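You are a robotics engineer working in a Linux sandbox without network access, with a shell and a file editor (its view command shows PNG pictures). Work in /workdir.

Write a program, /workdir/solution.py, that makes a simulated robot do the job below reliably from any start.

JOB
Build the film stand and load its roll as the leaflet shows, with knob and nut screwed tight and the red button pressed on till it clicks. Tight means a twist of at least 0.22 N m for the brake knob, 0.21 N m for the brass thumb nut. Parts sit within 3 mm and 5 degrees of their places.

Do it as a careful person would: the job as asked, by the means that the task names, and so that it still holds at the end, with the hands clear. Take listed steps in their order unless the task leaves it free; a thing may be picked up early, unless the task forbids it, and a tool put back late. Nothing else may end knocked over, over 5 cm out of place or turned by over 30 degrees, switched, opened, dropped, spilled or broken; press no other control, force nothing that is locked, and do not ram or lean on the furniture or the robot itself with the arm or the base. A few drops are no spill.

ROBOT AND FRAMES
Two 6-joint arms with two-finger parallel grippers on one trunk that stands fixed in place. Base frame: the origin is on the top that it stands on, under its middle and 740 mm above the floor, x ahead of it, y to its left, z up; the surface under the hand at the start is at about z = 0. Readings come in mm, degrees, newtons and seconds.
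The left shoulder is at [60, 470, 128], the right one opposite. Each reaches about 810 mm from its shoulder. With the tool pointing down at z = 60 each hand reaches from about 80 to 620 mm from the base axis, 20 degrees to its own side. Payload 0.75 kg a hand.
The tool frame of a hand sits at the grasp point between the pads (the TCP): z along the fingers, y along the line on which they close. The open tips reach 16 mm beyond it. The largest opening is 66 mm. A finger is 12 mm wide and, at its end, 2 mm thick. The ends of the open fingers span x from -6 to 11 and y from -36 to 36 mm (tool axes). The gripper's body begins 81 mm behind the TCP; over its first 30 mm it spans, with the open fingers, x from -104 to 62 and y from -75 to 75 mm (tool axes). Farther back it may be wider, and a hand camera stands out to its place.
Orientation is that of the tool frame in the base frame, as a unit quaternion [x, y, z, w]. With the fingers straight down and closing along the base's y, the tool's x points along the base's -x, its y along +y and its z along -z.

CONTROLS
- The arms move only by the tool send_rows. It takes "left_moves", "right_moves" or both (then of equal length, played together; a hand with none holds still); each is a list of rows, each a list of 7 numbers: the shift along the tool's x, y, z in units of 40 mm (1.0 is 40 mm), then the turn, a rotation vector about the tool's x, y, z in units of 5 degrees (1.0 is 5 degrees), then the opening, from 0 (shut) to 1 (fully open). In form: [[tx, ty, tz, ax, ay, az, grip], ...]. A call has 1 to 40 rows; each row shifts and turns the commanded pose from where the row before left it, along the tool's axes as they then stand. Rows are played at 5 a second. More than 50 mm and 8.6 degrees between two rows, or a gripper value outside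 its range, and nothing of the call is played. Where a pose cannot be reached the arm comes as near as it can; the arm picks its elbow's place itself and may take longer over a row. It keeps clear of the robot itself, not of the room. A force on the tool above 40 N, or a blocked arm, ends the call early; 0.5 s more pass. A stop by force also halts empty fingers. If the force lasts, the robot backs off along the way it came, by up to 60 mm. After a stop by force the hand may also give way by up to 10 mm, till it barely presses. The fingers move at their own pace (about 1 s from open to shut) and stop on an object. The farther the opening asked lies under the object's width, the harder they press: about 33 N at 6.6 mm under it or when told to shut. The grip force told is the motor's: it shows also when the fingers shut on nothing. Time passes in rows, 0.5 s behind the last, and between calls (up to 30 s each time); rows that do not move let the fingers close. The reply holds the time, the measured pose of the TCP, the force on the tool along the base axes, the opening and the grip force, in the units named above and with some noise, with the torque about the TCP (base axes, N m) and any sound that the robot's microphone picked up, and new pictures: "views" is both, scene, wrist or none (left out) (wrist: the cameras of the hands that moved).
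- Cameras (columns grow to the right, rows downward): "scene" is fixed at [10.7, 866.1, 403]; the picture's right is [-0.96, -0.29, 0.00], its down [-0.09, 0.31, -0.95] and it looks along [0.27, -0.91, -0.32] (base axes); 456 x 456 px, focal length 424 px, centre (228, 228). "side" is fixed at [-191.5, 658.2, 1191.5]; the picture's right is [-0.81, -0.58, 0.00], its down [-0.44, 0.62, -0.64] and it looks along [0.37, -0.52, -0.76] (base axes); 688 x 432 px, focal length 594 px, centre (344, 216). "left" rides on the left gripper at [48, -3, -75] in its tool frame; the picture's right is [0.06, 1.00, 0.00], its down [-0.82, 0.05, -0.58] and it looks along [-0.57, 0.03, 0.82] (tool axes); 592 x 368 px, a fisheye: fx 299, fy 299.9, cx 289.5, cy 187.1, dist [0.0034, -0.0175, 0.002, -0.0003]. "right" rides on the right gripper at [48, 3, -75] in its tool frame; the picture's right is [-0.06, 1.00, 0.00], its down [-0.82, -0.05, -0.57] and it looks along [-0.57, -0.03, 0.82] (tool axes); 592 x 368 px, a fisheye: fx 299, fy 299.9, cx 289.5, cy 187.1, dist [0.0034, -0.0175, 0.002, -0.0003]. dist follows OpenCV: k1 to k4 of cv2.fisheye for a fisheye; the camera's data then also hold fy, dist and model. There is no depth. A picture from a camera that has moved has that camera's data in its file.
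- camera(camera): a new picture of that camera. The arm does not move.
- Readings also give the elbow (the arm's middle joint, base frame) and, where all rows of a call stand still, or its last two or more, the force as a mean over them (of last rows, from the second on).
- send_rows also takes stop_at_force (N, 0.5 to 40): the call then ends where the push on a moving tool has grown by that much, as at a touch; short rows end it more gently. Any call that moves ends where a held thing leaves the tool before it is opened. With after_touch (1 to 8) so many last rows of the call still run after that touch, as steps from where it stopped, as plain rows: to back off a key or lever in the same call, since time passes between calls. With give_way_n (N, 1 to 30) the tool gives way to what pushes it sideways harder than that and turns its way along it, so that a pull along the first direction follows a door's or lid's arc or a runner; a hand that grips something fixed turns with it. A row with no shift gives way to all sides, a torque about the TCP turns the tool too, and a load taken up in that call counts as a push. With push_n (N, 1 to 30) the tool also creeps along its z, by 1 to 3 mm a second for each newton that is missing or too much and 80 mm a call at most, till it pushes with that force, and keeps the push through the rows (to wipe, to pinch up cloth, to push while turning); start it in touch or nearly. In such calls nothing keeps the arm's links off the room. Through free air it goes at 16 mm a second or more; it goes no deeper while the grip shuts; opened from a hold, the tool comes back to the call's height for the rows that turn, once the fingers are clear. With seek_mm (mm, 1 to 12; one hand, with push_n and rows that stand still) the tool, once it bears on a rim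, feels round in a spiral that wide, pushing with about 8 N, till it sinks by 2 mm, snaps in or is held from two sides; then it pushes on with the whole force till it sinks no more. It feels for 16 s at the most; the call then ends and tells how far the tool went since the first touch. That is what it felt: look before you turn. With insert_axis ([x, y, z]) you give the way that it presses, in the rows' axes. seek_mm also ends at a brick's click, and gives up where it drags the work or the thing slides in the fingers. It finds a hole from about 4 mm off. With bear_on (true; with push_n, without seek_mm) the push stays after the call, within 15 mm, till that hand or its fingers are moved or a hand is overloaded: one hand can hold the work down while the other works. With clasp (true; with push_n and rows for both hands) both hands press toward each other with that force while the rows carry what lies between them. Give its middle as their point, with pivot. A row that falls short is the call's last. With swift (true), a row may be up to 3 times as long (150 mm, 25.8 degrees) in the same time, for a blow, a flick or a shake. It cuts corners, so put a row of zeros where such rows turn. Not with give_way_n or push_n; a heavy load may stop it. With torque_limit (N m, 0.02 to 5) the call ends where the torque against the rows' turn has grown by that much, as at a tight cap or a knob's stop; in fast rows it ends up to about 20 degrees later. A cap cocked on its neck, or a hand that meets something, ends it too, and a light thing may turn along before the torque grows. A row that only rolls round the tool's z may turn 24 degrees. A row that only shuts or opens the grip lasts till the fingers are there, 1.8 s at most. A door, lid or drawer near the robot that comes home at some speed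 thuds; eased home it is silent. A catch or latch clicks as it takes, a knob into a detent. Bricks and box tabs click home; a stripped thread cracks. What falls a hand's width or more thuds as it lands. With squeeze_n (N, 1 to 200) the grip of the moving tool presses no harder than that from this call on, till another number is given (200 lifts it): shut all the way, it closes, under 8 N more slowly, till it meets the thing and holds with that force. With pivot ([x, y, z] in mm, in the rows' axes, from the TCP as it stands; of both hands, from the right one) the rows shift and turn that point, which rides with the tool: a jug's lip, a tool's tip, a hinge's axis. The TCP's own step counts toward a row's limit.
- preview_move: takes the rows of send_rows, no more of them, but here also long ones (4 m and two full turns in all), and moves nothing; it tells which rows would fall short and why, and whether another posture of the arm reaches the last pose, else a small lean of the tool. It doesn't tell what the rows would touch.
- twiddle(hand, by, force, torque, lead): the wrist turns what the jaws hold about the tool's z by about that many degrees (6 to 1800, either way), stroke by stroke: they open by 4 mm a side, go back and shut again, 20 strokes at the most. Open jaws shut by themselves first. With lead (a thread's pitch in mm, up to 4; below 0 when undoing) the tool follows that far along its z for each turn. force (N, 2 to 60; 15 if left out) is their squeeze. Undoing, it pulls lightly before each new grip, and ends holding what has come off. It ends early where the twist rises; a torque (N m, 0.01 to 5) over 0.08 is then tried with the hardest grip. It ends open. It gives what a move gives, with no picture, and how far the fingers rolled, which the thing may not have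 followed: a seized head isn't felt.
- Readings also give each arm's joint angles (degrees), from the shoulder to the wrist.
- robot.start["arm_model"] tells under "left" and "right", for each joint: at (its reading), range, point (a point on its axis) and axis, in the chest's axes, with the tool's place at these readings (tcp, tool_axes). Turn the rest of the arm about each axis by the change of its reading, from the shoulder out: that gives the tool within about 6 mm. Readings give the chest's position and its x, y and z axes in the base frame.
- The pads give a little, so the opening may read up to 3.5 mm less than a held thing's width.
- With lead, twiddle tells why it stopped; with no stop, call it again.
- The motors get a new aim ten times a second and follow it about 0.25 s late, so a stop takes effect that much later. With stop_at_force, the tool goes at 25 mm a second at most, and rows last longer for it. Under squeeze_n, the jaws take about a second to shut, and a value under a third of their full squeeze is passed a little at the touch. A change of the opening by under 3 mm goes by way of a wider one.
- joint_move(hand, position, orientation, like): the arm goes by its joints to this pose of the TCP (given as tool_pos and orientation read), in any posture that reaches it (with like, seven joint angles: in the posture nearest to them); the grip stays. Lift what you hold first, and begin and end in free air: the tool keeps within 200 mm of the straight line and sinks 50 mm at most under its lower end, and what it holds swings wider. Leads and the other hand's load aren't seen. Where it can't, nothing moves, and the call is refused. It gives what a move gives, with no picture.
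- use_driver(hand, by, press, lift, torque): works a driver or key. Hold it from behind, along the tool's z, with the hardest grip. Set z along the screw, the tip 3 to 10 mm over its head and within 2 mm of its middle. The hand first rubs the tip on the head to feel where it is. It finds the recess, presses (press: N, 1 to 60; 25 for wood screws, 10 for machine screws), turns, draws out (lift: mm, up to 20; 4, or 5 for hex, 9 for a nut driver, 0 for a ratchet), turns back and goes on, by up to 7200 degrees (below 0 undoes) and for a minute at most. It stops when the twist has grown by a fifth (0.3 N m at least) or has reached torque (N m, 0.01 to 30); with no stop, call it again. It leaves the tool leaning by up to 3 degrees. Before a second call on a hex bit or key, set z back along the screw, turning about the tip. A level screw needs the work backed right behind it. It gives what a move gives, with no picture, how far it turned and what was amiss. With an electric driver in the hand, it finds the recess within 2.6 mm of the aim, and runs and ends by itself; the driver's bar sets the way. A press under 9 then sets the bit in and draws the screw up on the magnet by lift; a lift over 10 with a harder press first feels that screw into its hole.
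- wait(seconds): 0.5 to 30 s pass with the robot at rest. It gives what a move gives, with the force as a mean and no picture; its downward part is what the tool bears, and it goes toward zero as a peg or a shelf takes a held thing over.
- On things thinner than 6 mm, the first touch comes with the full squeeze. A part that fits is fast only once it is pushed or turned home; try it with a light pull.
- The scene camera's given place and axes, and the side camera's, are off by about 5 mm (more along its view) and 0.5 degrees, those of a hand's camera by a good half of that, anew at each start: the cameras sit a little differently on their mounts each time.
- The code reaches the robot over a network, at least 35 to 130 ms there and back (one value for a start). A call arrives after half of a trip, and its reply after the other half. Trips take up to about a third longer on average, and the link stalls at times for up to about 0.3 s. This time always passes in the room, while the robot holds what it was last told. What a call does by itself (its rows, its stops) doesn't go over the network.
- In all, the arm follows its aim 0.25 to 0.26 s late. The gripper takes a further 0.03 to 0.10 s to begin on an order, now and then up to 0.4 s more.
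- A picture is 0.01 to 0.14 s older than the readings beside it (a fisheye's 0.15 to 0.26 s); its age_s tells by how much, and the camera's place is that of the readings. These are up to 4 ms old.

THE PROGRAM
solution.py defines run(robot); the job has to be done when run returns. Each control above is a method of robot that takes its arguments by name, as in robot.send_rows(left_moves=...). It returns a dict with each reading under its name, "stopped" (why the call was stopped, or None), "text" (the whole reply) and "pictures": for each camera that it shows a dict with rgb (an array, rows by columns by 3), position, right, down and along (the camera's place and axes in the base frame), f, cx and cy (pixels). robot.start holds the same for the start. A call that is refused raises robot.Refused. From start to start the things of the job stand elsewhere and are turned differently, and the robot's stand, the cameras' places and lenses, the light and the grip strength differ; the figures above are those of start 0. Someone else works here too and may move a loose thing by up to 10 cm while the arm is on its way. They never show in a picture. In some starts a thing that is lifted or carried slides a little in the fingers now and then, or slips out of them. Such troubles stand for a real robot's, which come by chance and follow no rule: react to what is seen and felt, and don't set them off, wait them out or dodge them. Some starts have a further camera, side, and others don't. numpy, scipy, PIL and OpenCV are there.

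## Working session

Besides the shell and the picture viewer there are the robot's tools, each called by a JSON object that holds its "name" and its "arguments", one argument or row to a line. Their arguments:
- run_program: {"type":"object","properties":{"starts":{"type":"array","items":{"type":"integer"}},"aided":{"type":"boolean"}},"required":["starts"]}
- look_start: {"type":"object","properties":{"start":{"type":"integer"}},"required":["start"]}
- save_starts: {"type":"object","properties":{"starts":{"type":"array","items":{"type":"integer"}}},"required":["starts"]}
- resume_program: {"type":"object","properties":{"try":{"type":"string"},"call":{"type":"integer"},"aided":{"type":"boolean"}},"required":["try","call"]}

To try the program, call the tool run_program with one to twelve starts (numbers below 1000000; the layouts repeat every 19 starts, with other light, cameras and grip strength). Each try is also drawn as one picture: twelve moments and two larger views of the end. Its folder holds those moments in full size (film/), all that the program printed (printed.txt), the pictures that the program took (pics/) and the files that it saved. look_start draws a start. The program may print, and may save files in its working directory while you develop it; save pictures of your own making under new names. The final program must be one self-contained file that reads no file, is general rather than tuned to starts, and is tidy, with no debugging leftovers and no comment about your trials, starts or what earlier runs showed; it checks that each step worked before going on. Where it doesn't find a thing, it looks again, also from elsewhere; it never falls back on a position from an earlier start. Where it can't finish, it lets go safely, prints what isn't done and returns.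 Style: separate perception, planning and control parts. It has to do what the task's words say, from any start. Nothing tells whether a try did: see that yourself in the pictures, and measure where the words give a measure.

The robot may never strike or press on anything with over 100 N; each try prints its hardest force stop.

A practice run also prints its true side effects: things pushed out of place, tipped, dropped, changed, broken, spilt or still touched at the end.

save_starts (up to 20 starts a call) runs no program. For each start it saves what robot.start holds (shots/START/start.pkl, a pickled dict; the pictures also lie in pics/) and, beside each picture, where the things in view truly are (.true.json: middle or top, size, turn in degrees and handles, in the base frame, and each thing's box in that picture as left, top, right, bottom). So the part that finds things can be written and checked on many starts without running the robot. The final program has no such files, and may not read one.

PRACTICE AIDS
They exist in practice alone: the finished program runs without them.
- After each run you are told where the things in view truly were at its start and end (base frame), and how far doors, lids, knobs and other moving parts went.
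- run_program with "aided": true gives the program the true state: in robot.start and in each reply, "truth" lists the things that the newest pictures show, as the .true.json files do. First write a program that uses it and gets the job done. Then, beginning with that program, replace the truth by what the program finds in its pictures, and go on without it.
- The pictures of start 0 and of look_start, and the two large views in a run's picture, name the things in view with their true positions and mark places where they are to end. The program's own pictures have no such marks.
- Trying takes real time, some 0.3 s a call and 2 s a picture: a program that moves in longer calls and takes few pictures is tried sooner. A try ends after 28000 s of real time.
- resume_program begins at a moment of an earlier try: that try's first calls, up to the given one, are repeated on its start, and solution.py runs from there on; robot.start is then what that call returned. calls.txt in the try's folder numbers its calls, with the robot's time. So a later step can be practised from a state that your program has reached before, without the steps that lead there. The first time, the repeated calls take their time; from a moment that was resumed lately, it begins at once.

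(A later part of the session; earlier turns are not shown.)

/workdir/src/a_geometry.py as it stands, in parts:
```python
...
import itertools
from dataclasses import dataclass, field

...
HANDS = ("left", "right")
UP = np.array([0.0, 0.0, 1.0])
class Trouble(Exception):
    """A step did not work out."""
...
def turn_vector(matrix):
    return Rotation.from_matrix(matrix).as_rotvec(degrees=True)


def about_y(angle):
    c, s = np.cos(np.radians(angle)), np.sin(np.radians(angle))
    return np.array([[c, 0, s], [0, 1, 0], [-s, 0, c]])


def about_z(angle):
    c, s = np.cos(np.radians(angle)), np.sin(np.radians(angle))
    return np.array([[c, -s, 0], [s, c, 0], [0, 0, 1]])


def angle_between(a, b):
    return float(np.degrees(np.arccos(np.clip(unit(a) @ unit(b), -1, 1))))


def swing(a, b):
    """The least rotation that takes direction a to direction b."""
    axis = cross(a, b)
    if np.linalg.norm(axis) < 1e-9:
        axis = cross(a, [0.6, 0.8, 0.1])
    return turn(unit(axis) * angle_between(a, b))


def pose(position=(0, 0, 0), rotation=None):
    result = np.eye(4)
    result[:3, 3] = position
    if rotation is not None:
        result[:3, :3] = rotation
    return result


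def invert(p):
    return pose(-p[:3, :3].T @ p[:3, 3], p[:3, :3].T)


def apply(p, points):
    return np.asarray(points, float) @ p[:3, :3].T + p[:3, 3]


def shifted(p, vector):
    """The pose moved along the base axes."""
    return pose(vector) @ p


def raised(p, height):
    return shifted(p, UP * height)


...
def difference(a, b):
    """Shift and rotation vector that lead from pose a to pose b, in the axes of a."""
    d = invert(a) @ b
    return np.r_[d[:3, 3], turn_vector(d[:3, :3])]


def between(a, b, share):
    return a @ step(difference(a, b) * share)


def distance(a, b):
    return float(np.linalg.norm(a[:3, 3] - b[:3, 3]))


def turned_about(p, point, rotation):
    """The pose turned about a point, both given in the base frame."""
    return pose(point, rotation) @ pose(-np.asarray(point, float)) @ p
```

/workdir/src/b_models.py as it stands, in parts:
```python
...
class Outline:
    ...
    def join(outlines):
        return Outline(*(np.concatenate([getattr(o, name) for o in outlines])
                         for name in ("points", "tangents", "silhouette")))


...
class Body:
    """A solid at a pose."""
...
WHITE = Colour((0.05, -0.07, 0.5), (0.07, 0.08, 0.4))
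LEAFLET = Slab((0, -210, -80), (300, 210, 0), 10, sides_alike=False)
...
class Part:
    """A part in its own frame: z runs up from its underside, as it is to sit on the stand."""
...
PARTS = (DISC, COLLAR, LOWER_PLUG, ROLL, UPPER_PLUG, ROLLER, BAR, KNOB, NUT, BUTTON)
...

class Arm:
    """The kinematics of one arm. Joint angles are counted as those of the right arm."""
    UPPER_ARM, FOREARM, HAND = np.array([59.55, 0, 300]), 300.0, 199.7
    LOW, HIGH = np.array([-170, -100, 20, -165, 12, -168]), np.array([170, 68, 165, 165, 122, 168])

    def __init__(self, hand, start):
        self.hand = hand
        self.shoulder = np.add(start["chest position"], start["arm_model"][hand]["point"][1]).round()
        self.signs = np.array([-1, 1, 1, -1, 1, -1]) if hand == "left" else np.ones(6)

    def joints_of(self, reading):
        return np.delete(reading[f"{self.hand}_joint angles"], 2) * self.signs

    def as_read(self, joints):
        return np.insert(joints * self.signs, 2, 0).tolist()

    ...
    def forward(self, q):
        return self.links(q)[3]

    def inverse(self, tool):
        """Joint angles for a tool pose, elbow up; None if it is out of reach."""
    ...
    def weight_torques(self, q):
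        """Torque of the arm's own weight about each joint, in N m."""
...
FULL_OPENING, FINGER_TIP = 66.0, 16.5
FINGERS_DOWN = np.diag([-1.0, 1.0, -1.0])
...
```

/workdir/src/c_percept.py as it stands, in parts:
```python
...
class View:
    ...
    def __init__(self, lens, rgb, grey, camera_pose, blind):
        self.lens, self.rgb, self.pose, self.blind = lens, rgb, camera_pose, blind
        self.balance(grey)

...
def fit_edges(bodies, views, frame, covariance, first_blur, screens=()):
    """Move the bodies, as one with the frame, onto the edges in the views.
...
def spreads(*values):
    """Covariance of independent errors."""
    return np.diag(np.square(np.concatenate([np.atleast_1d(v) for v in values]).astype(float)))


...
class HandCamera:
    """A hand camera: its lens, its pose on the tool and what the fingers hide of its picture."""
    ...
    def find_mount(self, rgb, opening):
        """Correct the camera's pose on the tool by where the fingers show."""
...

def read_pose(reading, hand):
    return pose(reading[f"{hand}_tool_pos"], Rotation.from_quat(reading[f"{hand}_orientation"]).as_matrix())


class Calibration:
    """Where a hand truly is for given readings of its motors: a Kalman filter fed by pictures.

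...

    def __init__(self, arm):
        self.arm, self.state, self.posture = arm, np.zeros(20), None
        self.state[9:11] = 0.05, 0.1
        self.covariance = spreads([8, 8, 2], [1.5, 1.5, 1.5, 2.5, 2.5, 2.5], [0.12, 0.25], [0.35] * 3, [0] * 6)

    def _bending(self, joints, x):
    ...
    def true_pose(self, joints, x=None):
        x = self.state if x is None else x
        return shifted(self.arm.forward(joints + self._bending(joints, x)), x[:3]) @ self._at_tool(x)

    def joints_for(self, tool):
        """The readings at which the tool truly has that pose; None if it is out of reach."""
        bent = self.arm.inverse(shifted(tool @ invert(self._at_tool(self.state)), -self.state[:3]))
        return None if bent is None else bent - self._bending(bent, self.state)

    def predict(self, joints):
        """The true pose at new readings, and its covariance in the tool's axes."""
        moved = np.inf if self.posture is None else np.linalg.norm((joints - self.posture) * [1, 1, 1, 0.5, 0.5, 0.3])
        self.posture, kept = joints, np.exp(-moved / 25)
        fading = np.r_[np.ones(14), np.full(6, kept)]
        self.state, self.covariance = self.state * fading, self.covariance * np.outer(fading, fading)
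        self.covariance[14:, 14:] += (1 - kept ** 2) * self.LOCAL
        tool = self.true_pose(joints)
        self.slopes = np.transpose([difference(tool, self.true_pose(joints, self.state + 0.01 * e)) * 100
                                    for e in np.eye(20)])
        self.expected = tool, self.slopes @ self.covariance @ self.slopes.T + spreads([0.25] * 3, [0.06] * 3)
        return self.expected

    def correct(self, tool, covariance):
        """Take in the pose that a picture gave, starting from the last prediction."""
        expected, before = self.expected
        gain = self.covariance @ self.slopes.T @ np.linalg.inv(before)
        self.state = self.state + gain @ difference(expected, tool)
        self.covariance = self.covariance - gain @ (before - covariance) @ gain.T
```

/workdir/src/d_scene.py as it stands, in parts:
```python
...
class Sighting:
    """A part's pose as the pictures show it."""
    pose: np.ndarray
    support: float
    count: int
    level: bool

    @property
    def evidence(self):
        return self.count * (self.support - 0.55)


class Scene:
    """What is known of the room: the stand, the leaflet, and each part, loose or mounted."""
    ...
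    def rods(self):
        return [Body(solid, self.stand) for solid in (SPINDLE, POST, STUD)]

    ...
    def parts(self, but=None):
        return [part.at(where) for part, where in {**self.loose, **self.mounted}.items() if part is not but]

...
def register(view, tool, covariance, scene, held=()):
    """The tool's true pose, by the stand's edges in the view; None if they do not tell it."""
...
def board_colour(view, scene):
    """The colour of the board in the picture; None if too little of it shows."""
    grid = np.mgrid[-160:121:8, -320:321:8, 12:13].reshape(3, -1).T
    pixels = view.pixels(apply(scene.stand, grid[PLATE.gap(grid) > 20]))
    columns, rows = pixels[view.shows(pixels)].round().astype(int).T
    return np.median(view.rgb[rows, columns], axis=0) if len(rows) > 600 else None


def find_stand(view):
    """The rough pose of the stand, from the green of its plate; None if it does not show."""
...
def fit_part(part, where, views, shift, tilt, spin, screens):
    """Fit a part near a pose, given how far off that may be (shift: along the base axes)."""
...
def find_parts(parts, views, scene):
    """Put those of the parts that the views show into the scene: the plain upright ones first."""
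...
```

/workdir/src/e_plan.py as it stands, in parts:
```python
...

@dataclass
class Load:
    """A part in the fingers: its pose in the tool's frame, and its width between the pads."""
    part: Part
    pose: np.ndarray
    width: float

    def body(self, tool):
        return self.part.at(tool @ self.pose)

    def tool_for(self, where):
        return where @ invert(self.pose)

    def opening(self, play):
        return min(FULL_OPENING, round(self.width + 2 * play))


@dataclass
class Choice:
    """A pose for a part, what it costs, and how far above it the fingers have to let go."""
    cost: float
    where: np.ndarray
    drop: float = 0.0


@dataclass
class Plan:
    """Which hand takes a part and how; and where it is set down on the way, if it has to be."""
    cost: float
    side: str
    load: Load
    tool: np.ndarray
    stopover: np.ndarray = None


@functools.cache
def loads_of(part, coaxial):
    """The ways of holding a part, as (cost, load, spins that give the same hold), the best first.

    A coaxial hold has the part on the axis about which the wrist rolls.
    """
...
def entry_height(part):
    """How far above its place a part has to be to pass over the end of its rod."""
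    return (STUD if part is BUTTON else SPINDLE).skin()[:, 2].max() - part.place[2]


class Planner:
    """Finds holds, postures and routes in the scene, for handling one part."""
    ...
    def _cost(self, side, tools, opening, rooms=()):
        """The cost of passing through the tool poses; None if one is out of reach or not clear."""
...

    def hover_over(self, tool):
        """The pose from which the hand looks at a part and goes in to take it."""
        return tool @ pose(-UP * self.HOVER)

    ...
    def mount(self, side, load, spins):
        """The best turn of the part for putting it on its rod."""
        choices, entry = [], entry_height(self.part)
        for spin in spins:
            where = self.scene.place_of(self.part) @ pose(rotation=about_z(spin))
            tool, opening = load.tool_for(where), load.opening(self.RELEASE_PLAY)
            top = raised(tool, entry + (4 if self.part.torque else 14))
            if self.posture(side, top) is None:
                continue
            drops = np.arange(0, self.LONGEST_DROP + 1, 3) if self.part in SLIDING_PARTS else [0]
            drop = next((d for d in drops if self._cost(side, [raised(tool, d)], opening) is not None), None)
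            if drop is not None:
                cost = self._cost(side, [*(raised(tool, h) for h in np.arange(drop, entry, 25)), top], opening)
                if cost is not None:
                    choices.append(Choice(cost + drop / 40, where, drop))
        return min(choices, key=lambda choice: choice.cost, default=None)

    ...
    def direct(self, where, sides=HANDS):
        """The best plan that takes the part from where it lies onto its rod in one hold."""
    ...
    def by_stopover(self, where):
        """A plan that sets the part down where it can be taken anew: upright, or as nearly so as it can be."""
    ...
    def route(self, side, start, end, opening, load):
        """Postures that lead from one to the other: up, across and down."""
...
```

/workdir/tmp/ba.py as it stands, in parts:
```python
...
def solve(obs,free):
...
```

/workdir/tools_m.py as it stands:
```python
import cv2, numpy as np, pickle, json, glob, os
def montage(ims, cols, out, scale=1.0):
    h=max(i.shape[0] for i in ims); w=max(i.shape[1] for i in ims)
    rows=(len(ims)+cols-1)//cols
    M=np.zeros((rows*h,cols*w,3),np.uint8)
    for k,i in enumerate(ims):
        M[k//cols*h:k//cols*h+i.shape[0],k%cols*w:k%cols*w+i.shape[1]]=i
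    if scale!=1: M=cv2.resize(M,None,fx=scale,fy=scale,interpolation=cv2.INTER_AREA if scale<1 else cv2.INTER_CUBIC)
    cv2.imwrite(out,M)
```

```bash
cd /workdir && python3 - <<'E'
p='src/b_models.py';s=open(p).read()
s=s.replace('''        return np.delete(reading[f"{self.hand}_joint angles"], 2) * self.signs
''','''        """The joint angles in a reading; from the tool's pose where it tells them, which it does more finely."""
        coarse = np.delete(reading[f"{self.hand}_joint angles"], 2) * self.signs
        fine = self.inverse(read_pose(reading, self.hand))
        return fine if fine is not None and abs(fine - coarse).max() < 1.5 else coarse
''')
s=s.replace('''class Arm:
''','''def read_pose(reading, hand):
    return pose(reading[f"{hand}_tool_pos"], Rotation.from_quat(reading[f"{hand}_orientation"]).as_matrix())


class Arm:
''')
open(p,'w').write(s)
p='src/c_percept.py';s=open(p).read()
s=s.replace('''def read_pose(reading, hand):
    return pose(reading[f"{hand}_tool_pos"], Rotation.from_quat(reading[f"{hand}_orientation"]).as_matrix())


''','')
s=s.replace('''    def __init__(self, arm):
        self.arm, self.state, self.posture = arm, np.zeros(20), None
        self.state[9:11] = 0.05, 0.1
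        self.covariance = spreads([8, 8, 2], [1.5, 1.5, 1.5, 2.5, 2.5, 2.5], [0.12, 0.25], [0.35] * 3, [0] * 6)
''','''    def __init__(self, arm, shift=8.0, yaw=1.5):
        self.arm, self.state, self.posture = arm, np.zeros(20), None
        self.state[9:11] = 0.05, 0.1
        self.covariance = spreads([shift, shift, 2], [yaw, 1.5, 1.5, 2.5, 2.5, 2.5], [0.12, 0.25], [0.35] * 3, [0] * 6)
''')
open(p,'w').write(s)

p='src/d_scene.py';s=open(p).read()
s+='''

@dataclass
class Shot:
    """A hand camera's picture, with the readings that go with it."""
    side: str
    rgb: np.ndarray
    joints: np.ndarray
    opening: float


class Vision:
    """Turns the hand cameras' shots into views whose poses are true to the stand."""

    def __init__(self, start):
        self.arms = {side: Arm(side, start) for side in HANDS}
        self.cameras = {side: HandCamera(side, start) for side in HANDS}
        self.calibrations = {side: Calibration(self.arms[side]) for side in HANDS}

    def tool_in(self, shot):
        return self.calibrations[shot.side].true_pose(shot.joints)

    def view(self, shot):
        return self.cameras[shot.side].view(shot.rgb, self.tool_in(shot), shot.opening)

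    def see(self, shot, scene, load=None):
        """The view of a new shot, whose landmarks first correct the calibration."""
        calibration = self.calibrations[shot.side]
        tool, covariance = calibration.predict(shot.joints)
        view = self.view(shot)
        fit = register(view, tool, covariance, scene, [load.body(tool)] if load else [])
        if fit:
            calibration.correct(fit.pose, fit.covariance)
            view.pose = self.tool_in(shot) @ self.cameras[shot.side].mount
        view.registered = fit is not None
        return view

    def stand_in(self, shot):
        return find_stand(self.view(shot))

    def _calibrate(self, shots, scene, shift, yaw):
        """Calibrate both arms afresh by their shots. The first shot of each has to show the stand."""
        views = []
        for side in HANDS:
            own = [shot for shot in shots if shot.side == side]
            self.calibrations[side] = Calibration(self.arms[side], shift, yaw)
            off = scene.stand[:3, 3] - self.stand_in(own[0])[:3, 3]
            self.calibrations[side].shift_tool(own[0].joints, off)
            views += [self.see(shot, scene) for shot in own]
            greys = [board_colour(view, scene) for view in views[-len(own):] if view.registered]
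            if not any(grey is not None for grey in greys):
                raise Trouble(f"the {side} camera does not make out the stand")
            self.cameras[side].grey = np.median([grey for grey in greys if grey is not None], axis=0)
        return views

    def first_scene(self, shots):
        """The stand and the leaflet from shots of both hands, and the views of those shots."""
        rough = self.stand_in(shots[0])
        self._calibrate(shots, Scene(rough), shift=30, yaw=4)
        true, seen = zip(*((c.arm.shoulder, c.arm.shoulder + c.state[:3] * [1, 1, 0]) for c in self.calibrations.values()))
        back = pose(np.mean(true, 0), swing(seen[0] - seen[1], true[0] - true[1])) @ pose(-np.mean(seen, 0))
        scene = Scene(back @ rough)
        views = self._calibrate(shots, scene, shift=8, yaw=1.5)
        leaflet = fit_edges([Body(LEAFLET, scene.leaflet, WHITE)], views, scene.leaflet, spreads([6, 20, 3], [1, 1, 2]), 20)
        scene.leaflet = leaflet.pose
        return scene, views


def fit_load(load, view, tool, screens):
    """The load as the view shows it in the fingers, which keep it midway between them, and the fit's support."""
    frame = tool @ pose(load.part.middle(load.pose))
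    covariance = spreads([2.5, 0.6, 2.5], [0.8, 5, 0.8])
    if not load.part.period:
        axis = load.pose[:3, 2]
        across = np.eye(3) - 0.999 * np.outer(axis, axis)
        covariance[3:, 3:] = across @ covariance[3:, 3:] @ across
    fit = fit_edges([load.body(tool)], [view], frame, covariance, 9, screens)
    return replace(load, pose=invert(tool) @ fit.pose @ invert(frame) @ tool @ load.pose), fit.support
'''
open(p,'w').write(s)
p='src/c_percept.py';s=open(p).read()
s=s.replace('''    def predict(self, joints):''','''    def shift_tool(self, joints, shift):
        """Take the likeliest errors that move what the camera sees on the table by the shift."""
        tool = self.true_pose(joints)
        eye = apply(tool, (48, 0, -75))
        sight = tool[:3, :3] @ (-0.57, 0, 0.82)
        spot = apply(invert(tool), eye - sight * eye[2] / sight[2])
        slopes = np.transpose([(apply(self.true_pose(joints, self.state + 0.01 * e), spot) - apply(tool, spot)) * 100
                               for e in np.eye(20)])
        self.state = self.state + self.covariance @ slopes.T @ np.linalg.solve(slopes @ self.covariance @ slopes.T, shift)

    def predict(self, joints):''')
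s=s.replace('''        self.lens, self.rgb, self.pose, self.blind = lens, rgb, camera_pose, blind
''','''        self.lens, self.rgb, self.pose, self.blind, self.registered = lens, rgb, camera_pose, blind, False
''')
open(p,'w').write(s)
p='src/a_geometry.py';s=open(p).read()
s=s.replace("import dataclass, field","import dataclass, replace")
open(p,'w').write(s)

# Load belongs with the models
p='src/e_plan.py';s=open(p).read()
i=s.index('@dataclass\nclass Load:');j=s.index('@dataclass\nclass Choice:')
load=s[i:j];s=s[:i]+s[j:]
s=s.replace('''            drop = next((d for d in drops if self._cost(side, [raised(tool, d)], opening) is not None), None)
''','''            drop = next((d for d in drops if self._can_let_go(side, load, raised(tool, d))), None)
''')
s=s.replace('''    def hover_over(''','''    def _can_let_go(self, side, load, tool):
        return all(self._cost(side, [tool], load.opening(play)) is not None for play in (self.RELEASE_PLAY, 0))

    def hover_over(''')
open(p,'w').write(s)
p='src/b_models.py';s=open(p).read()
s=s.replace('def read_pose(',load+'def read_pose(',1)
open(p,'w').write(s)
E
cat > src/f_control.py <<'E'


# ======================================================================================
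# Control
# ======================================================================================

class Stopped(Trouble):
    """The robot ended a move early."""


class Link:
    """The robot and its newest readings."""

    def __init__(self, robot):
        self.robot, self.reading = robot, robot.start

    def call(self, name, **arguments):
        try:
            reply = getattr(self.robot, name)(**arguments)
        except self.robot.Refused as refusal:
            raise Trouble(f"{name} was refused: {refusal}") from refusal
        if "clock" in reply:
            self.reading = reply
        return reply


class Hand:
    """Moves one hand to true poses, allowing for the sag and the friction of its joints."""
    SAG = np.array([0, 0.14, 0.13, 0.9, 0.45, 4.0])
    FRICTION = np.array([0.12, 0.62, 0.52, 0.23, 0.24, 0.23])
    RUN_UP = np.array([0.4, 0, 0, 0.6, 0.6, 0.6])
    MOST_ROWS = 40

    def __init__(self, link, side, vision):
        self.link, self.side, self.vision, self.arm = link, side, vision, vision.arms[side]
        self.command, self.command_known = read_pose(link.reading, side), False
        self.opening, self.load = FULL_OPENING, None
        self.lead, self.bias = np.zeros(6), np.zeros(6)

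    @property
    def calibration(self):
        return self.vision.calibrations[self.side]

    @property
    def joints(self):
        return self.arm.joints_of(self.link.reading)

    @property
    def tool(self):
        return self.calibration.true_pose(self.joints)

    @property
    def width(self):
        return self.link.reading[f"{self.side}_width"]

    def shoot(self):
        self.link.call("wait", seconds=0.5)
        picture = self.link.call("camera", camera=self.side)["pictures"][self.side]
        return Shot(self.side, picture["rgb"], self.joints, self.width)

    def _aim(self, joints):
        """The command that brings the arm to the joint angles."""
        aim = joints - self.SAG * self.arm.weight_torques(joints) + self.lead * self.FRICTION + self.bias
        return self.arm.forward(aim)

    def _lose_command(self):
        """After the robot has moved on its own, its command can only be guessed."""
        self.lead = np.zeros(6)
        self.command, self.command_known = self._aim(self.joints), False

    def _play(self, commands, **options):
        for first in range(0, len(commands), self.MOST_ROWS):
            rows = []
            for command in commands[first:first + self.MOST_ROWS]:
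                row = difference(self.command, command) / [40, 40, 40, 5, 5, 5]
                rows.append([*row.tolist(), self.opening / FULL_OPENING])
                self.command = command
            reply = self.link.call("send_rows", **{f"{self.side}_moves": rows}, **options)
            if reply["stopped"] or options.keys() - {"squeeze_n"}:
                self._lose_command()
            if reply["stopped"] and not options:
                raise Stopped(reply["stopped"])
        return reply

    def _follow(self, postures, **options):
        """Pass through the postures, one to a row, each joint led in the way that it turns."""
        commands, last = [], self.joints
        for joints in postures:
            turning = abs(joints - last) > 0.06
            self.lead = np.where(turning, np.sign(joints - last), self.lead)
            last = np.where(turning, joints, last)
            commands.append(self._aim(joints))
        return self._play(commands + commands[-1:], **options)

    def _learn(self, before, wanted):
        """Take in by how much the joints that moved have missed their aim."""
        self.bias -= 0.6 * np.clip(self.joints - wanted, -0.8, 0.8) * (abs(wanted - before) > 0.3)

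    def _reset_command(self):
        """Command the present pose outright, so that the rows that follow start from a known one."""
        self.command = self._aim(self.joints)
        self.link.call("joint_move", hand=self.side, position=self.command[:3, 3].tolist(), like=self.arm.as_read(self.joints),
                       orientation=Rotation.from_matrix(self.command[:3, :3]).as_quat().tolist())
        self.command_known = True

    def travel(self, route):
        """Go through free air by the joints, at an even pace."""
        self.bias = np.zeros(6)
        if not self.command_known:
            self._reset_command()
        corners = [self.joints, *route]
        fine = np.concatenate([np.linspace(a, b, 30) for a, b in zip(corners, corners[1:])])
        tools = [self.arm.forward(joints) for joints in fine]
        steps = np.array([difference(a, b) for a, b in zip(tools, tools[1:])]).reshape(-1, 2, 3)
        rows = np.r_[0, np.cumsum((np.linalg.norm(steps, axis=2) / [30, 6.2]).max(1) + 1e-6)]
        count = int(rows[-1]) + 1
        marks = np.r_[0.4, np.arange(1, count), count - 0.4, count] * rows[-1] / count
        self._follow(np.transpose([np.interp(marks, rows, column) for column in fine.T]))

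    def _joints_for(self, tool):
        joints = self.calibration.joints_for(tool)
        if joints is None:
            raise Trouble("the pose is out of reach")
        return joints

    def glide(self, target, pace=10.0, free=True, **options):
        """Go straight to a pose, at so many mm to a row. Only a free move teaches about the joints."""
        start, before = self.tool, self.joints
        span = difference(start, target)
        count = 1 + int(max(np.linalg.norm(span[:3]) / pace, np.linalg.norm(span[3:]) / 5))
        postures = [self._joints_for(between(start, target, (k + 1) / count)) for k in range(count)]
        reply = self._follow(postures, **options)
        if free and not options:
            self._learn(before, postures[-1])
        return reply

    def settle(self, target, point, tolerance, tries=5):
        """Come down onto a pose with a run-up, until a point of the tool is near enough to its place."""
        wanted = self._joints_for(target)
        above = self.calibration.joints_for(raised(target, 7))
        run_up = self._joints_for(raised(target, -1)) * 7 - wanted * 7 if above is None else wanted - above
        run_up = np.where(run_up < -0.1, -1, 1) * np.maximum(abs(run_up), self.RUN_UP)
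        for _ in range(tries):
            self._follow([wanted - share * run_up for share in (1, 1, 0.7, 0.4, 0.15, 0)])
            miss = apply(self.tool, point) - apply(target, point)
            if np.hypot(*miss[:2]) < tolerance and abs(miss[2]) < 1.5:
                break
            self._learn(wanted - run_up, wanted)
        return miss

    def set_opening(self, opening):
        self.opening = opening
        self._play([self.command] * 3)

    def seek(self, force, reach):
        """Feel downward for a hole, and push on into it."""
        down = self.tool[:3, :3].T @ -UP
        return self._play([self.command] * 2, push_n=force, seek_mm=reach, insert_axis=down.tolist())

    def twiddle(self, **arguments):
        reply = self.link.call("twiddle", hand=self.side, **arguments)
        self.opening = self.width
        self._lose_command()
        return reply
E
cat > src/g_job.py <<'E'


# ======================================================================================
# The job
# ======================================================================================

def on_side(side, position, yaw=0.0, pitch=0.0):
    """A tool pose given for the left hand, mirrored for the right one."""
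    sign = 1 if side == "left" else -1
    return pose(np.multiply(position, [1, sign, 1]), about_z(sign * yaw) @ about_y(-pitch) @ FINGERS_DOWN)


class Job:
    """Builds the stand, part by part."""
    PARKING = ((230, 400, 280),)
    LOOKOUTS = (((330, 110, 270), -50, 0), ((170, 190, 270), -10, -15), ((290, 230, 270), 0, -15),
                ((400, 230, 260), 0, -10), ((490, 250, 220), 10, 0))

    def __init__(self, robot):
        self.link, self.vision, self.scene = Link(robot), Vision(robot.start), None
        self.hands = {side: Hand(self.link, side, self.vision) for side in HANDS}
        self.parked = set()

    def planner(self, part=None):
        return Planner(self.scene, self.vision.calibrations, part)

    def go(self, hand, tool, part=None):
        """Take the hand to a pose by a clear route, once the other hand is out of the way."""
        for other in self.hands.values():
            if other is not hand:
                self.park(other)
        self._travel(hand, tool, part)
        self.parked.discard(hand.side)

    def park(self, hand):
        if hand.side not in self.parked:
            self._travel(hand, on_side(hand.side, *self.PARKING), None)
            self.parked.add(hand.side)

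    def _travel(self, hand, tool, part):
        end = hand.calibration.joints_for(tool)
        if self.scene is None:
            hand.travel([end])
        else:
            hand.travel(self.planner(part).route(hand.side, hand.joints, end, round(max(hand.width, hand.load or 0 and 0 or 0) if False else round(hand.width)), hand.load))

    def look(self, hand):
        return self.vision.see(hand.shoot(), self.scene, hand.load)

    def survey(self):
        shots = []
        for side, hand in self.hands.items():
            self.vision.cameras[side].find_mount(self.link.robot.start["pictures"][side]["rgb"], FULL_OPENING)
            for lookout in self.LOOKOUTS:
                self.go(hand, on_side(side, *lookout))
                shots.append(hand.shoot())
        self.scene, views = self.vision.first_scene(shots)
        find_parts(PARTS, views, self.scene)

    def close_in(self, part):
        """Hover over the part, and look and plan anew until the plan holds."""
        sides = HANDS
        for _ in range(5):
            planner, where = self.planner(part), self.scene.loose[part]
            plan = planner.direct(where, sides) or planner.direct(where) or planner.by_stopover(where)
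            if not plan:
                raise Trouble("there is no way to take it")
            hand, hover = self.hands[plan.side], planner.hover_over(plan.tool)
            hand.opening = FULL_OPENING
            self.go(hand, hover)
            view = self.look(hand)
            sighting = sight(part, where, [view], self.scene, 5, 6)
            self.scene.loose[part] = sighting.pose
            if distance(where, sighting.pose) < 8 and angle_between(where[:3, 2], sighting.pose[:3, 2]) < 8:
                return replace(plan, tool=follow(part, plan.tool, where, sighting.pose))
        raise Trouble("it does not lie still")

    def take(self, part, plan):
        hand, load = self.hands[plan.side], plan.load
        hand.opening = load.opening(Planner.PICK_PLAY)
        hand.glide(plan.tool @ pose(-UP * 30))
        hand.glide(plan.tool @ pose(-UP * 12), pace=6)
        hand.glide(plan.tool, pace=4)
        load = replace(load, pose=invert(hand.tool) @ plan.tool @ load.pose)
        load.pose[1, 3] -= part.middle(load.pose)[1]
        hand.set_opening(0)
        if not -4.5 < hand.width - load.width < 2:
            raise Trouble("the fingers did not close on it")
        hand.load = load
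        del self.scene.loose[part]
        hand.glide(raised(hand.tool, 40))
        return hand

    def inspect_load(self, hand):
        view = self.look(hand)
        hand.load, support = fit_load(hand.load, view, hand.tool, self.scene.rods())
        return support


def follow(part, tool, before, after):
    """The tool pose moved as the part has moved; a round part's own turn does not count."""
    if part.period:
        spin = difference(before, after)[5]
        return after @ pose(rotation=about_z(-part.period * round(spin / part.period))) @ invert(before) @ tool
    middle = part.middle(before)
    return shifted(turned_about(tool, middle, swing(before[:3, 2], after[:3, 2])), part.middle(after) - middle)
E
python3 - <<'E'
p='/workdir/src/g_job.py';s=open(p).read()
s=s.replace("round(max(hand.width, hand.load or 0 and 0 or 0) if False else round(hand.width))","round(max(hand.width, hand.opening))")
open(p,'w').write(s)
E
cat > build.py <<'E'
import glob,sys
s=''.join(open(f).read() for f in sorted(glob.glob('/workdir/src/*.py')))
if len(sys.argv)>1: s+='\n'+open('/workdir/dev/harness.py').read()+'\n'+'\n'.join(open(f).read() for f in sys.argv[1:])
open('/workdir/solution.py','w').write(s);compile(s,'solution.py','exec');print(len(s.splitlines()),'lines')
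E
cat > dev/harness.py <<'E'
import pickle,io,time,traceback,os,zlib
np.set_printoptions(precision=2,suppress=True,linewidth=190)
TN={'film roll':'bundling film roll','red button':'film catch button'}
def tname(p): return TN.get(p.name,p.name)
class Spy:
    def __init__(s,robot): s._r=robot;s.start=robot.start;s.Refused=robot.Refused;s.log=[('start',{},robot.start)];s.n=0;s.truth={}
    def __getattr__(s,name):
        def f(**kw):
            r=getattr(s._r,name)(**kw);s.n+=1;s.log.append((name,kw,r))
            for t in r.get('truth') or []: s.truth[t['name']]=t
            if r.get('stopped'): print('   [%d %s stopped: %s]'%(s.n,name,r['stopped']))
            return r
        return f
    def dump(s): pickle.dump(s.log,open('log.pkl','wb'))
CLS={}
class P_(pickle.Pickler):
    def persistent_id(s,o):
        if isinstance(o,Part): return ('part',o.name)
        if isinstance(o,Spy): return ('robot',)
        if isinstance(o,type) and globals().get(o.__name__) is o and o.__module__==Part.__module__: return ('cls',o.__name__)
    def reducer_override(s,o):
        if not isinstance(o,type) and type(o).__module__==Part.__module__ and not isinstance(o,(Part,Spy)) and hasattr(o,'__dict__'):
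            import copyreg
            return (copyreg._reconstructor,(type(o),object,None),o.__dict__)
        return NotImplemented
class U_(pickle.Unpickler):
    def persistent_load(s,k):
        return {'part':lambda:next(p for p in PARTS if p.name==k[1]),'robot':lambda:s.robot,'cls':lambda:globals()[k[1]]}[k[0]]()
def checkpoint(job,tag=''):
    n=job.link.robot.n
    with open('cp_%d.pkl'%n,'wb') as f: P_(f).dump(job)
    print('CHECKPOINT',n,tag,'t',job.link.reading['clock'])
def restore(spy,run,n):
    u=U_(open('/workdir/runs/%s/cp_%d.pkl'%(run,n),'rb'));u.robot=spy;job=u.load();spy.n=n
    if 'clock' in spy.start: job.link.reading=spy.start
    return job
def truth_of(job,part):
    t=job.link.robot.truth.get(tname(part));return t and (t['centre'],t['tilt'])
def run(robot):
    spy=Spy(robot)
    try: experiment(spy)
    except Exception: print(traceback.format_exc()[-1500:])
    finally: spy.dump()
E
cat > dev/e1.py <<'E'
def say(hand,tag,target=None):
    r=hand.link.reading
    print('  ',tag,'n',hand.link.robot.n,'t',r['clock'],'tool',hand.tool[:3,3],'' if target is None else 'miss %s'%(hand.tool[:3,3]-target[:3,3]),'F',r[hand.side+'_wrist_force'],'w',hand.width,'bias',hand.bias)
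def insert(job,hand,part):
    pl=job.planner(part);spins=loads_of(part,False)[0][2];m=pl.mount(hand.side,hand.load,spins)
    entry=entry_height(part);print('  mount cost %.1f drop %d'%(m.cost,m.drop),'held',hand.load.pose[:3,3],turn_vector(hand.load.pose[:3,:3]))
    job.go(hand,raised(hand.load.tool_for(m.where),entry+(4 if part.torque else 12)),part)
    for k in range(2):
        b=hand.load.pose.copy();t0=hand.tool;s=job.inspect_load(hand);print('  look: tool moved',difference(t0,hand.tool),'load',difference(b,hand.load.pose),'support %.2f'%s,'est',part.middle(hand.load.body(hand.tool).pose),truth_of(job,part))
        goal=hand.load.tool_for(m.where)
        if not part.period: 
            w=hand.load.body(hand.tool).pose;goal=shifted(turned_about(hand.tool,w[:3,3],swing(w[:3,2],UP)),m.where[:3,3]-w[:3,3])
        miss=hand.settle(raised(goal,entry+3),hand.load.pose[:3,3],0.5);print('  settle',miss,'n',hand.link.robot.n)
    return m,goal,entry
def experiment(spy):
    t=time.time();job=Job(spy);job.survey();print('stand',job.scene.stand[:3,3],turn_vector(job.scene.stand[:3,:3]),'cpu',time.time()-t)
    for s,c in job.vision.calibrations.items(): print(s,c.state[:14])
    for p in PARTS: print(p.name,p.middle(job.scene.loose[p]) if p in job.scene.loose else None,truth_of(job,p))
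    checkpoint(job,'survey')
    for part in PARTS[:7]:
        print('==',part.name);plan=job.close_in(part);print('  seen',part.middle(job.scene.loose[part]),truth_of(job,part),plan.side,'stop',plan.stopover is not None)
        hand=job.take(part,plan);say(hand,'taken')
        m,goal,entry=insert(job,hand,part);checkpoint(job,'over '+part.name)
        hand.glide(raised(goal,entry-8),pace=2.5,free=False);say(hand,'in',raised(goal,entry-8))
        if hand.tool[2,3]>goal[2,3]+entry-4:
            hand.glide(raised(goal,entry+3),free=False);r=hand.seek(8,5);print(r['text'][-400:] if 0 else [l for l in r['text'].splitlines() if not l.startswith(('left','right','chest','clock'))]);say(hand,'sought',raised(goal,entry))
            if hand.tool[2,3]>goal[2,3]+entry-4: return
        hand.glide(raised(goal,m.drop),pace=6,free=False);say(hand,'low',raised(goal,m.drop))
        hand.set_opening(hand.load.opening(5));hand.load=None;job.scene.mounted[part]=m.where
        hand.glide(raised(goal,entry+14),pace=12,free=False);v=job.look(hand)
        f=fit_part(part,m.where,[v],(1,1,5),1,3,job.scene.rods()+job.scene.parts(but=part));print('  check',f.pose[:3,3]-m.where[:3,3],'%.2f'%f.support,f.count,truth_of(job,part))
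        checkpoint(job,'done '+part.name)
E
python3 build.py dev/e1.py
```

```text
1741 lines
```

{"name": "run_program", "arguments": {
  "starts": [6,5],
  "aided": true
}}

```text
start 6: the program ran to its end; ended at 277 s after 151 calls; force stops 0; side effects: none; picture: runs/009_start6/film.png
truly, at the start (base frame, mm): brake disc middle [240.0, 273.0, 16.0], turned 66.0 degrees; lower core plug middle [430.0, 281.0, 24.0], turned -63.0 degrees; bundling film roll middle [143.0, -93.0, 52.0], turned -7.0 degrees; upper core plug middle [111.0, -327.0, 13.0], turned 154.0 degrees; collar middle [120.0, -219.0, 8.0], turned -151.0 degrees; guide roller middle [150.0, 276.0, 56.0], turned -14.0 degrees; bridge bar middle [126.0, 69.0, 16.0], turned -151.0 degrees; brake knob middle [301.0, 352.0, 11.0], turned -86.0 degrees; brass thumb nut middle [405.0, -96.0, 20.0], turned 155.0 degrees; film catch button middle [166.0, 209.0, 21.0], turned 76.0 degrees; film stand base middle [303.0, 0.0, 82.0], turned -90.0 degrees; film stand board middle [283.0, 0.0, 13.0], turned -90.0 degrees; film stand leaflet middle [551.0, -14.0, 133.0], turned -90.0 degrees
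truly, at the end (base frame, mm): brake disc middle [304.0, 40.0, 30.0], turned 46.0 degrees; lower core plug middle [303.0, 39.0, 45.0], turned -105.0 degrees; bundling film roll middle [304.0, 39.0, 82.0], turned 23.0 degrees; upper core plug middle [111.0, -327.0, 13.0], turned 154.0 degrees; collar middle [303.0, -40.0, 34.0], turned -92.0 degrees; guide roller middle [150.0, 276.0, 56.0], turned -14.0 degrees; bridge bar middle [126.0, 69.0, 16.0], turned -151.0 degrees; brake knob middle [301.0, 352.0, 11.0], turned -86.0 degrees; brass thumb nut middle [405.0, -96.0, 20.0], turned 155.0 degrees; film catch button middle [166.0, 209.0, 21.0], turned 76.0 degrees; film stand base middle [303.0, 0.0, 82.0], turned -90.0 degrees; folded teal t-shirt middle [170.0, 770.0, 31.0], turned -89.0 degrees
[   0.19 -167.62   -0.37]
  look: tool moved [ 0.76  0.83  0.09 -0.03  0.11  0.05] load [-0.16  0.4   0.58  0.49 -0.02  0.  ] support 0.88 est [308.11  42.49 198.99] ([305.0, 41.0, 198.0], 1)
  settle [0.45 0.12 1.22] n 137
  look: tool moved [ 0.12 -0.13  0.38  0.06  0.05  0.  ] load [ 0.01  0.   -0.    0.   -0.01  0.  ] support 0.89 est [306.44  41.14 195.03] ([303.0, 40.0, 194.0], 0)
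  settle [-0.05 -0.15  1.18] n 143
CHECKPOINT 143 over film roll t 257.1
   in n 144 t 258.9 tool [308.56  37.88 197.69] miss [ 0.79 -0.11  1.08] F [8.2, -14.0, 2.5] w 56.8 bias [-0.01  0.   -0.95 -0.11  0.59  0.01]
   low n 145 t 263.3 tool [309.53  36.08  98.6 ] miss [ 1.76 -1.91  3.19] F [0.3, 1.3, 4.9] w 56.7 bias [-0.01  0.   -0.95 -0.11  0.59  0.01]
  check [-0.05 -0.02  1.47] 0.99 230 ([304.0, 39.0, 82.0], 0)
CHECKPOINT 149 done film roll t 269.2
== upper core plug
   [151 send_rows stopped: stopped in row 6 (right hand): the arm was blocked (upper arm on something outside); the commanded pose is now the measured one]
Traceback (most recent call last):
  File "solution.py", line 1706, in run
    try: experiment(spy)
         ~~~~~~~~~~^^^^^
  File "solution.py", line 1730, in experiment
    print('==',part.name);plan=job.close_in(part);print('  seen',part.middle(job.scene.loose[part]),truth_of(job,part),plan.side,'stop',plan.stopover is not None)
                               ~~~~~~~~~~~~^^^^^^
  File "solution.py", line 1628, in close_in
    self.go(hand, hover)
    ~~~~~~~^^^^^^^^^^^^^
  File "solution.py", line 1590, in go
    self._travel(hand, tool, part)
    ~~~~~~~~~~~~^^^^^^^^^^^^^^^^^^
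  File "solution.py", line 1603, in _travel
    hand.travel(self.planner(part).route(hand.side, hand.joints, end, round(max(hand.width, hand.opening)), hand.load))
    ~~~~~~~~~~~^^^^^^^^^^^^^^^^^^^^^^^^^^^^^^^^^^^^^^^^^^^^^^^^^^^^^^^^^^^^^^^^^^^^^^^^^^^^^^^^^^^^^^^^^^^^^^^^^^^^^^^^
  File "solution.py", line 1512, in travel
    self._follow(np.transpose([np.interp(marks, rows, column) for column in fine.T]))
    ~~~~~~~~~~~~^^^^^^^^^^^^^^^^^^^^^^^^^^^^^^^^^^^^^^^^^^^^^^^^^^^^^^^^^^^^^^^^^^^^^
  File "solution.py", line 1487, in _follow
    return self._play(commands + commands[-1:], **options)
           ~~~~~~~~~~^^^^^^^^^^^^^^^^^^^^^^^^^^^^^^^^^^^^^
  File "solution.py", line 1476, in _play
    raise Stopped(reply["stopped"])
<run_path>.Stopped: stopped in row 6 (right hand): the arm was blocked (upper arm on something outside); the commanded pose is now the measured one

start 5: the program ran to its end; ended at 238 s after 123 calls; force stops 0; side effects: none; picture: runs/009_start5/film.png
truly, at the start (base frame, mm): brake disc middle [353.0, 235.0, 16.0], turned 178.0 degrees; lower core plug middle [230.0, 267.0, 24.0], turned -29.0 degrees; bundling film roll middle [216.0, -283.0, 52.0], turned 156.0 degrees; upper core plug middle [510.0, -261.0, 13.0], turned -139.0 degrees; collar middle [325.0, -326.0, 20.0], turned -118.0 degrees; guide roller middle [410.0, 356.0, 44.0], turned 24.0 degrees; bridge bar middle [204.0, 83.0, 17.0], turned -23.0 degrees; brake knob middle [387.0, 137.0, 23.0], turned -72.0 degrees; brass thumb nut middle [243.0, -212.0, 20.0], turned 165.0 degrees; film catch button middle [209.0, -60.0, 21.0], turned -167.0 degrees; film stand base middle [353.0, 0.0, 82.0], turned -90.0 degrees; film stand board middle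 [333.0, 0.0, 13.0], turned -90.0 degrees; film stand leaflet middle [598.0, 17.0, 133.0], turned -89.0 degrees
truly, at the end (base frame, mm): brake disc middle [354.0, 40.0, 30.0], turned 167.0 degrees; lower core plug middle [353.0, 41.0, 46.0], turned -29.0 degrees; bundling film roll middle [216.0, -283.0, 52.0], turned 156.0 degrees; upper core plug middle [510.0, -261.0, 13.0], turned -139.0 degrees; collar middle [353.0, -40.0, 34.0], turned -71.0 degrees; guide roller middle [410.0, 356.0, 44.0], turned 24.0 degrees; bridge bar middle [204.0, 83.0, 17.0], turned -23.0 degrees; brake knob middle [387.0, 137.0, 23.0], turned -72.0 degrees; brass thumb nut middle [243.0, -212.0, 20.0], turned 165.0 degrees; film catch button middle [209.0, -60.0, 21.0], turned -167.0 degrees; film stand base middle [353.0, 0.0, 82.0], turned -90.0 degrees; film stand board middle [333.0, 0.0, 13.0], turned -90.0 degrees
-0.07 179.89  -0.27]
  look: tool moved [-0.26 -0.02 -0.63  0.06  0.05 -0.07] load [ 0.31 -0.01 -0.05 -0.27  0.07  0.  ] support 0.80 est [353.87  39.89 178.78] ([354.0, 41.0, 178.0], 0)
  settle [ 0.28 -0.01  0.78] n 109
  look: tool moved [-0.19  0.3  -0.29 -0.03  0.07 -0.01] load [-0.01  0.   -0.09 -0.03  0.04  0.  ] support 0.80 est [353.3   39.37 166.68] ([354.0, 41.0, 166.0], 0)
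  settle [-0.22  0.2   0.  ] n 115
CHECKPOINT 115 over lower core plug t 218.6
   in n 116 t 220.4 tool [354.08  36.47 166.91] miss [-0.28  0.28 -2.09] F [15.6, -21.8, 4.8] w 36.1 bias [-0.32 -0.02 -0.01  0.26  0.04 -0.43]
   low n 117 t 224.2 tool [354.43  36.35  80.92] miss [0.07 0.16 3.11] F [1.8, -3.3, 4.0] w 36.1 bias [-0.32 -0.02 -0.01  0.26  0.04 -0.43]
  check [0.02 0.29 0.48] 0.85 192 ([353.0, 41.0, 46.0], 0)
CHECKPOINT 121 done lower core plug t 229.4
== film roll
   [123 send_rows stopped: stopped in row 7 (right hand): the arm was blocked (upper arm on something outside); the commanded pose is now the measured one]
Traceback (most recent call last):
  File "solution.py", line 1706, in run
    try: experiment(spy)
         ~~~~~~~~~~^^^^^
  File "solution.py", line 1730, in experiment
    print('==',part.name);plan=job.close_in(part);print('  seen',part.middle(job.scene.loose[part]),truth_of(job,part),plan.side,'stop',plan.stopover is not None)
                               ~~~~~~~~~~~~^^^^^^
  File "solution.py", line 1628, in close_in
    self.go(hand, hover)
    ~~~~~~~^^^^^^^^^^^^^
  File "solution.py", line 1590, in go
    self._travel(hand, tool, part)
    ~~~~~~~~~~~~^^^^^^^^^^^^^^^^^^
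  File "solution.py", line 1603, in _travel
    hand.travel(self.planner(part).route(hand.side, hand.joints, end, round(max(hand.width, hand.opening)), hand.load))
    ~~~~~~~~~~~^^^^^^^^^^^^^^^^^^^^^^^^^^^^^^^^^^^^^^^^^^^^^^^^^^^^^^^^^^^^^^^^^^^^^^^^^^^^^^^^^^^^^^^^^^^^^^^^^^^^^^^^
  File "solution.py", line 1512, in travel
    self._follow(np.transpose([np.interp(marks, rows, column) for column in fine.T]))
    ~~~~~~~~~~~~^^^^^^^^^^^^^^^^^^^^^^^^^^^^^^^^^^^^^^^^^^^^^^^^^^^^^^^^^^^^^^^^^^^^^
  File "solution.py", line 1487, in _follow
    return self._play(commands + commands[-1:], **options)
           ~~~~~~~~~~^^^^^^^^^^^^^^^^^^^^^^^^^^^^^^^^^^^^^
  File "solution.py", line 1476, in _play
    raise Stopped(reply["stopped"])
<run_path>.Stopped: stopped in row 7 (right hand): the arm was blocked (upper arm on something outside); the commanded pose is now the measured one
```

```bash
cd /workdir && wc -l src/* && grep -v '^$' runs/009_start6/printed.txt | head -70 | cut -c1-230; python3 - <<'E'
exec(open('/workdir/dev/lib.py').read())
for run in ('009_start6','009_start5'):
    log=pickle.load(open(f'runs/{run}/log.pkl','rb'))
    for n,kw,r in log[-2:]: print(n,r['right_tool_pos'],r['right_joint angles'],r['right_elbow'],r['right_wrist_force'])
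E
```

```text
  116 src/a_geometry.py
  428 src/b_models.py
  289 src/c_percept.py
  301 src/d_scene.py
  260 src/e_plan.py
  164 src/f_control.py
  106 src/g_job.py
 1664 total
stand [306.14   0.89   0.  ] [0.  0.  0.1] cpu 80.00206780433655
left [-0.27 -1.84  0.26 -0.68  0.   -0.35  2.75 -0.35 -1.69  0.    0.06 -0.12 -0.09 -0.03]
right [ 0.38  1.74 -0.02  0.66  0.04 -0.26 -1.66 -1.38  0.31  0.    0.07  0.05 -0.04  0.01]
brake disc [242.36 274.08  16.18] ([240.0, 273.0, 16.0], 0)
collar [ 123.78 -218.83    8.24] ([120.0, -219.0, 8.0], 0)
lower core plug [432.75 282.73  24.11] ([430.0, 281.0, 24.0], 0)
film roll [146.3  -92.68  52.83] ([143.0, -93.0, 52.0], 0)
upper core plug [ 114.55 -327.39   12.45] ([111.0, -327.0, 13.0], 0)
guide roller [152.31 277.09  56.3 ] ([150.0, 276.0, 56.0], 0)
bridge bar [129.    69.07  17.25] ([126.0, 69.0, 16.0], 11)
brake knob [302.94 353.59  10.78] ([301.0, 352.0, 11.0], 0)
brass thumb nut [408.5  -94.99  20.16] ([405.0, -96.0, 20.0], 0)
red button [168.4  209.84  21.01] ([166.0, 209.0, 21.0], 0)
CHECKPOINT 34 survey t 43.8
== brake disc
  seen [242.3  273.81  16.  ] ([240.0, 273.0, 16.0], 0) left stop False
   taken n 43 t 77.5 tool [246.02 269.48  71.56]  F [-0.3, -1.7, -6.8] w 42.6 bias [-0.01 -0.1  -0.01  0.   -0.12 -0.01]
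  mount cost 1.7 drop 33 held [ 3.45 -0.02 18.26] [ -0.36 179.64   0.34]
  look: tool moved [-0.35  0.14  0.18  0.11 -0.01  0.05] load [ 0.57 -0.02  1.56 -0.05 -0.37  0.  ] support 0.95 est [307.46  40.77 167.67] ([304.0, 40.0, 167.0], 1)
  settle [-1.35 -0.57 -2.9 ] n 51
  look: tool moved [-0.08 -0.21  0.08 -0.01  0.   -0.  ] load [-0.01 -0.02  0.04 -0.04  0.01 -0.  ] support 0.94 est [304.56  40.14 155.25] ([301.0, 39.0, 155.0], 1)
  settle [-0.23  1.17 -0.76] n 58
CHECKPOINT 58 over brake disc t 103.5
   in n 59 t 105.3 tool [308.01  38.9  161.26] miss [0.43 0.72 1.44] F [-0.2, 0.3, 2.0] w 42.2 bias [ 0.01  0.   -0.86 -0.01  0.56 -0.13]
   low n 60 t 109.1 tool [308.66  38.3   81.24] miss [1.08 0.11 5.62] F [1.0, -0.6, 5.4] w 42.1 bias [ 0.01  0.   -0.86 -0.01  0.56 -0.13]
  check [ 0.61 -0.05  0.52] 1.00 74 ([304.0, 40.0, 30.0], 0)
CHECKPOINT 64 done brake disc t 114.6
== collar
  seen [ 124.02 -217.81    8.  ] ([120.0, -219.0, 8.0], 0) right stop False
   taken n 73 t 135.4 tool [ 130.83 -217.05   59.43]  F [-0.3, 0.0, -8.9] w 22.8 bias [ 0.   -0.08 -0.1   0.    0.04  0.  ]
  mount cost 1.6 drop 33 held [ 5.33  0.01 19.05] [ -0.21 179.91  -0.07]
  look: tool moved [ 0.58  0.76  0.6   0.03 -0.09 -0.05] load [-0.8   0.    0.64  0.04  0.78  0.  ] support 0.83 est [303.57 -39.05 173.25] ([301.0, -40.0, 173.0], 0)
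  settle [0.14 0.75 0.84] n 81
  look: tool moved [ 0.1  -0.02  0.41 -0.01 -0.04  0.01] load [-0.07  0.02  0.15 -0.04 -0.    0.  ] support 0.85 est [306.27 -38.52 162.78] ([303.0, -39.0, 162.0], 0)
  settle [ 0.39 -0.2  -1.08] n 85
CHECKPOINT 85 over collar t 155.8
   in n 86 t 157.4 tool [309.43 -32.97 161.22] miss [ 0.26  0.94 -0.31] F [8.8, 15.2, 3.6] w 22.8 bias [-0.05  0.    0.11 -0.18 -0.16 -0.17]
   low n 87 t 161.0 tool [308.82 -33.45  78.73] miss [-0.35  0.46  1.4 ] F [0.5, 1.3, 5.1] w 22.8 bias [-0.05  0.    0.11 -0.18 -0.16 -0.17]
  check [-0.28 -0.23  0.84] 0.85 46 ([303.0, -40.0, 34.0], 0)
CHECKPOINT 91 done collar t 166.5
== lower core plug
  seen [432.25 282.04  24.5 ] ([430.0, 281.0, 24.0], 0) left stop False
   taken n 100 t 183.7 tool [436.33 279.77  76.53]  F [1.2, -0.5, -7.3] w 35.0 bias [ 0.   -0.2  -0.17  0.    0.15  0.  ]
  mount cost 1.1 drop 18 held [ 3.8   0.06 26.09] [  -0.12 -179.9     0.5 ]
  look: tool moved [-0.91 -0.79 -0.16 -0.    0.2  -0.  ] load [ 0.2  -0.08  0.65 -0.43  0.22  0.  ] support 0.76 est [303.57  40.69 173.98] ([300.0, 40.0, 173.0], 1)
  settle [-2.26 -2.43  3.04] n 108
  look: tool moved [ 0.14  0.13  0.   -0.03  0.01 -0.06] load [ 1.16 -0.06 -5.1  -0.11 -3.79  0.  ] support 0.77 est [303.99  38.36 163.62] ([301.0, 38.0, 163.0], 5)
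  settle [0.12 0.21 2.52] n 115
CHECKPOINT 115 over lower core plug t 210.0
   in n 116 t 212.0 tool [308.51  37.12 169.01] miss [ 0.33 -0.01 -4.54] F [12.4, -19.7, 4.3] w 34.8 bias [-0.04  0.    0.09  0.02 -0.13 -0.12]
   low n 117 t 215.8 tool [308.28  37.37  83.79] miss [0.1  0.24 1.45] F [1.6, -3.6, 5.0] w 34.8 bias [-0.04  0.    0.09  0.02 -0.13 -0.12]
  check [-0.05  0.06 -0.13] 0.85 186 ([303.0, 40.0, 46.0], 0)
CHECKPOINT 121 done lower core plug t 221.1
== film roll
  seen [146.25 -92.11  52.54] ([143.0, -93.0, 52.0], 0) left stop False
   taken n 129 t 233.4 tool [146.85 -96.39 100.23]  F [0.5, -3.9, -9.1] w 56.8 bias [ 0.   -0.25 -0.45  0.01  0.32  0.  ]
  mount cost 0.0 drop 0 held [14.68 -0.16 52.04] [   0.19 -167.62   -0.37]
  look: tool moved [ 0.76  0.83  0.09 -0.03  0.11  0.05] load [-0.16  0.4   0.58  0.49 -0.02  0.  ] support 0.88 est [308.11  42.49 198.99] ([305.0, 41.0, 198.0], 1)
  settle [0.45 0.12 1.22] n 137
  look: tool moved [ 0.12 -0.13  0.38  0.06  0.05  0.  ] load [ 0.01  0.   -0.    0.   -0.01  0.  ] support 0.89 est [306.44  41.14 195.03] ([303.0, 40.0, 194.0], 0)
  settle [-0.05 -0.15  1.18] n 143
CHECKPOINT 143 over film roll t 257.1
   in n 144 t 258.9 tool [308.56  37.88 197.69] miss [ 0.79 -0.11  1.08] F [8.2, -14.0, 2.5] w 56.8 bias [-0.01  0.   -0.95 -0.11  0.59  0.01]
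   low n 145 t 263.3 tool [309.53  36.08  98.6 ] miss [ 1.76 -1.91  3.19] F [0.3, 1.3, 4.9] w 56.7 bias [-0.01  0.   -0.95 -0.11  0.59  0.01]
  check [-0.05 -0.02  1.47] 0.99 230 ([304.0, 39.0, 82.0], 0)
CHECKPOINT 149 done film roll t 269.2
== upper core plug
   [151 send_rows stopped: stopped in row 6 (right hand): the arm was blocked (upper arm on something outside); the commanded pose is now the measured one]
Traceback (most recent call last):
  File "solution.py", line 1706, in run
send_rows [221.4, -398.5, 282.7] [21.9, -32.5, 0.0, 109.2, 1.9, 104.6, 22.6] [-43.2, -511.0, 412.8] [0.7, 0.0, 0.7]
send_rows [197.1, -374.2, 254.1] [33.8, -36.9, 0.0, 117.3, 1.0, 98.4, 20.5] [-50.1, -544.0, 404.1] [-2.5, -0.8, -6.8]
send_rows [224.5, -398.0, 278.9] [21.2, -32.9, 0.0, 110.1, 2.2, 102.8, 22.4] [-45.0, -511.2, 411.8] [-0.4, -0.1, -0.5]
send_rows [227.0, -341.7, 190.4] [45.3, -37.2, 0.0, 131.0, -8.5, 73.8, 34.3] [-34.2, -565.1, 403.0] [8.7, -5.9, -6.6]
```

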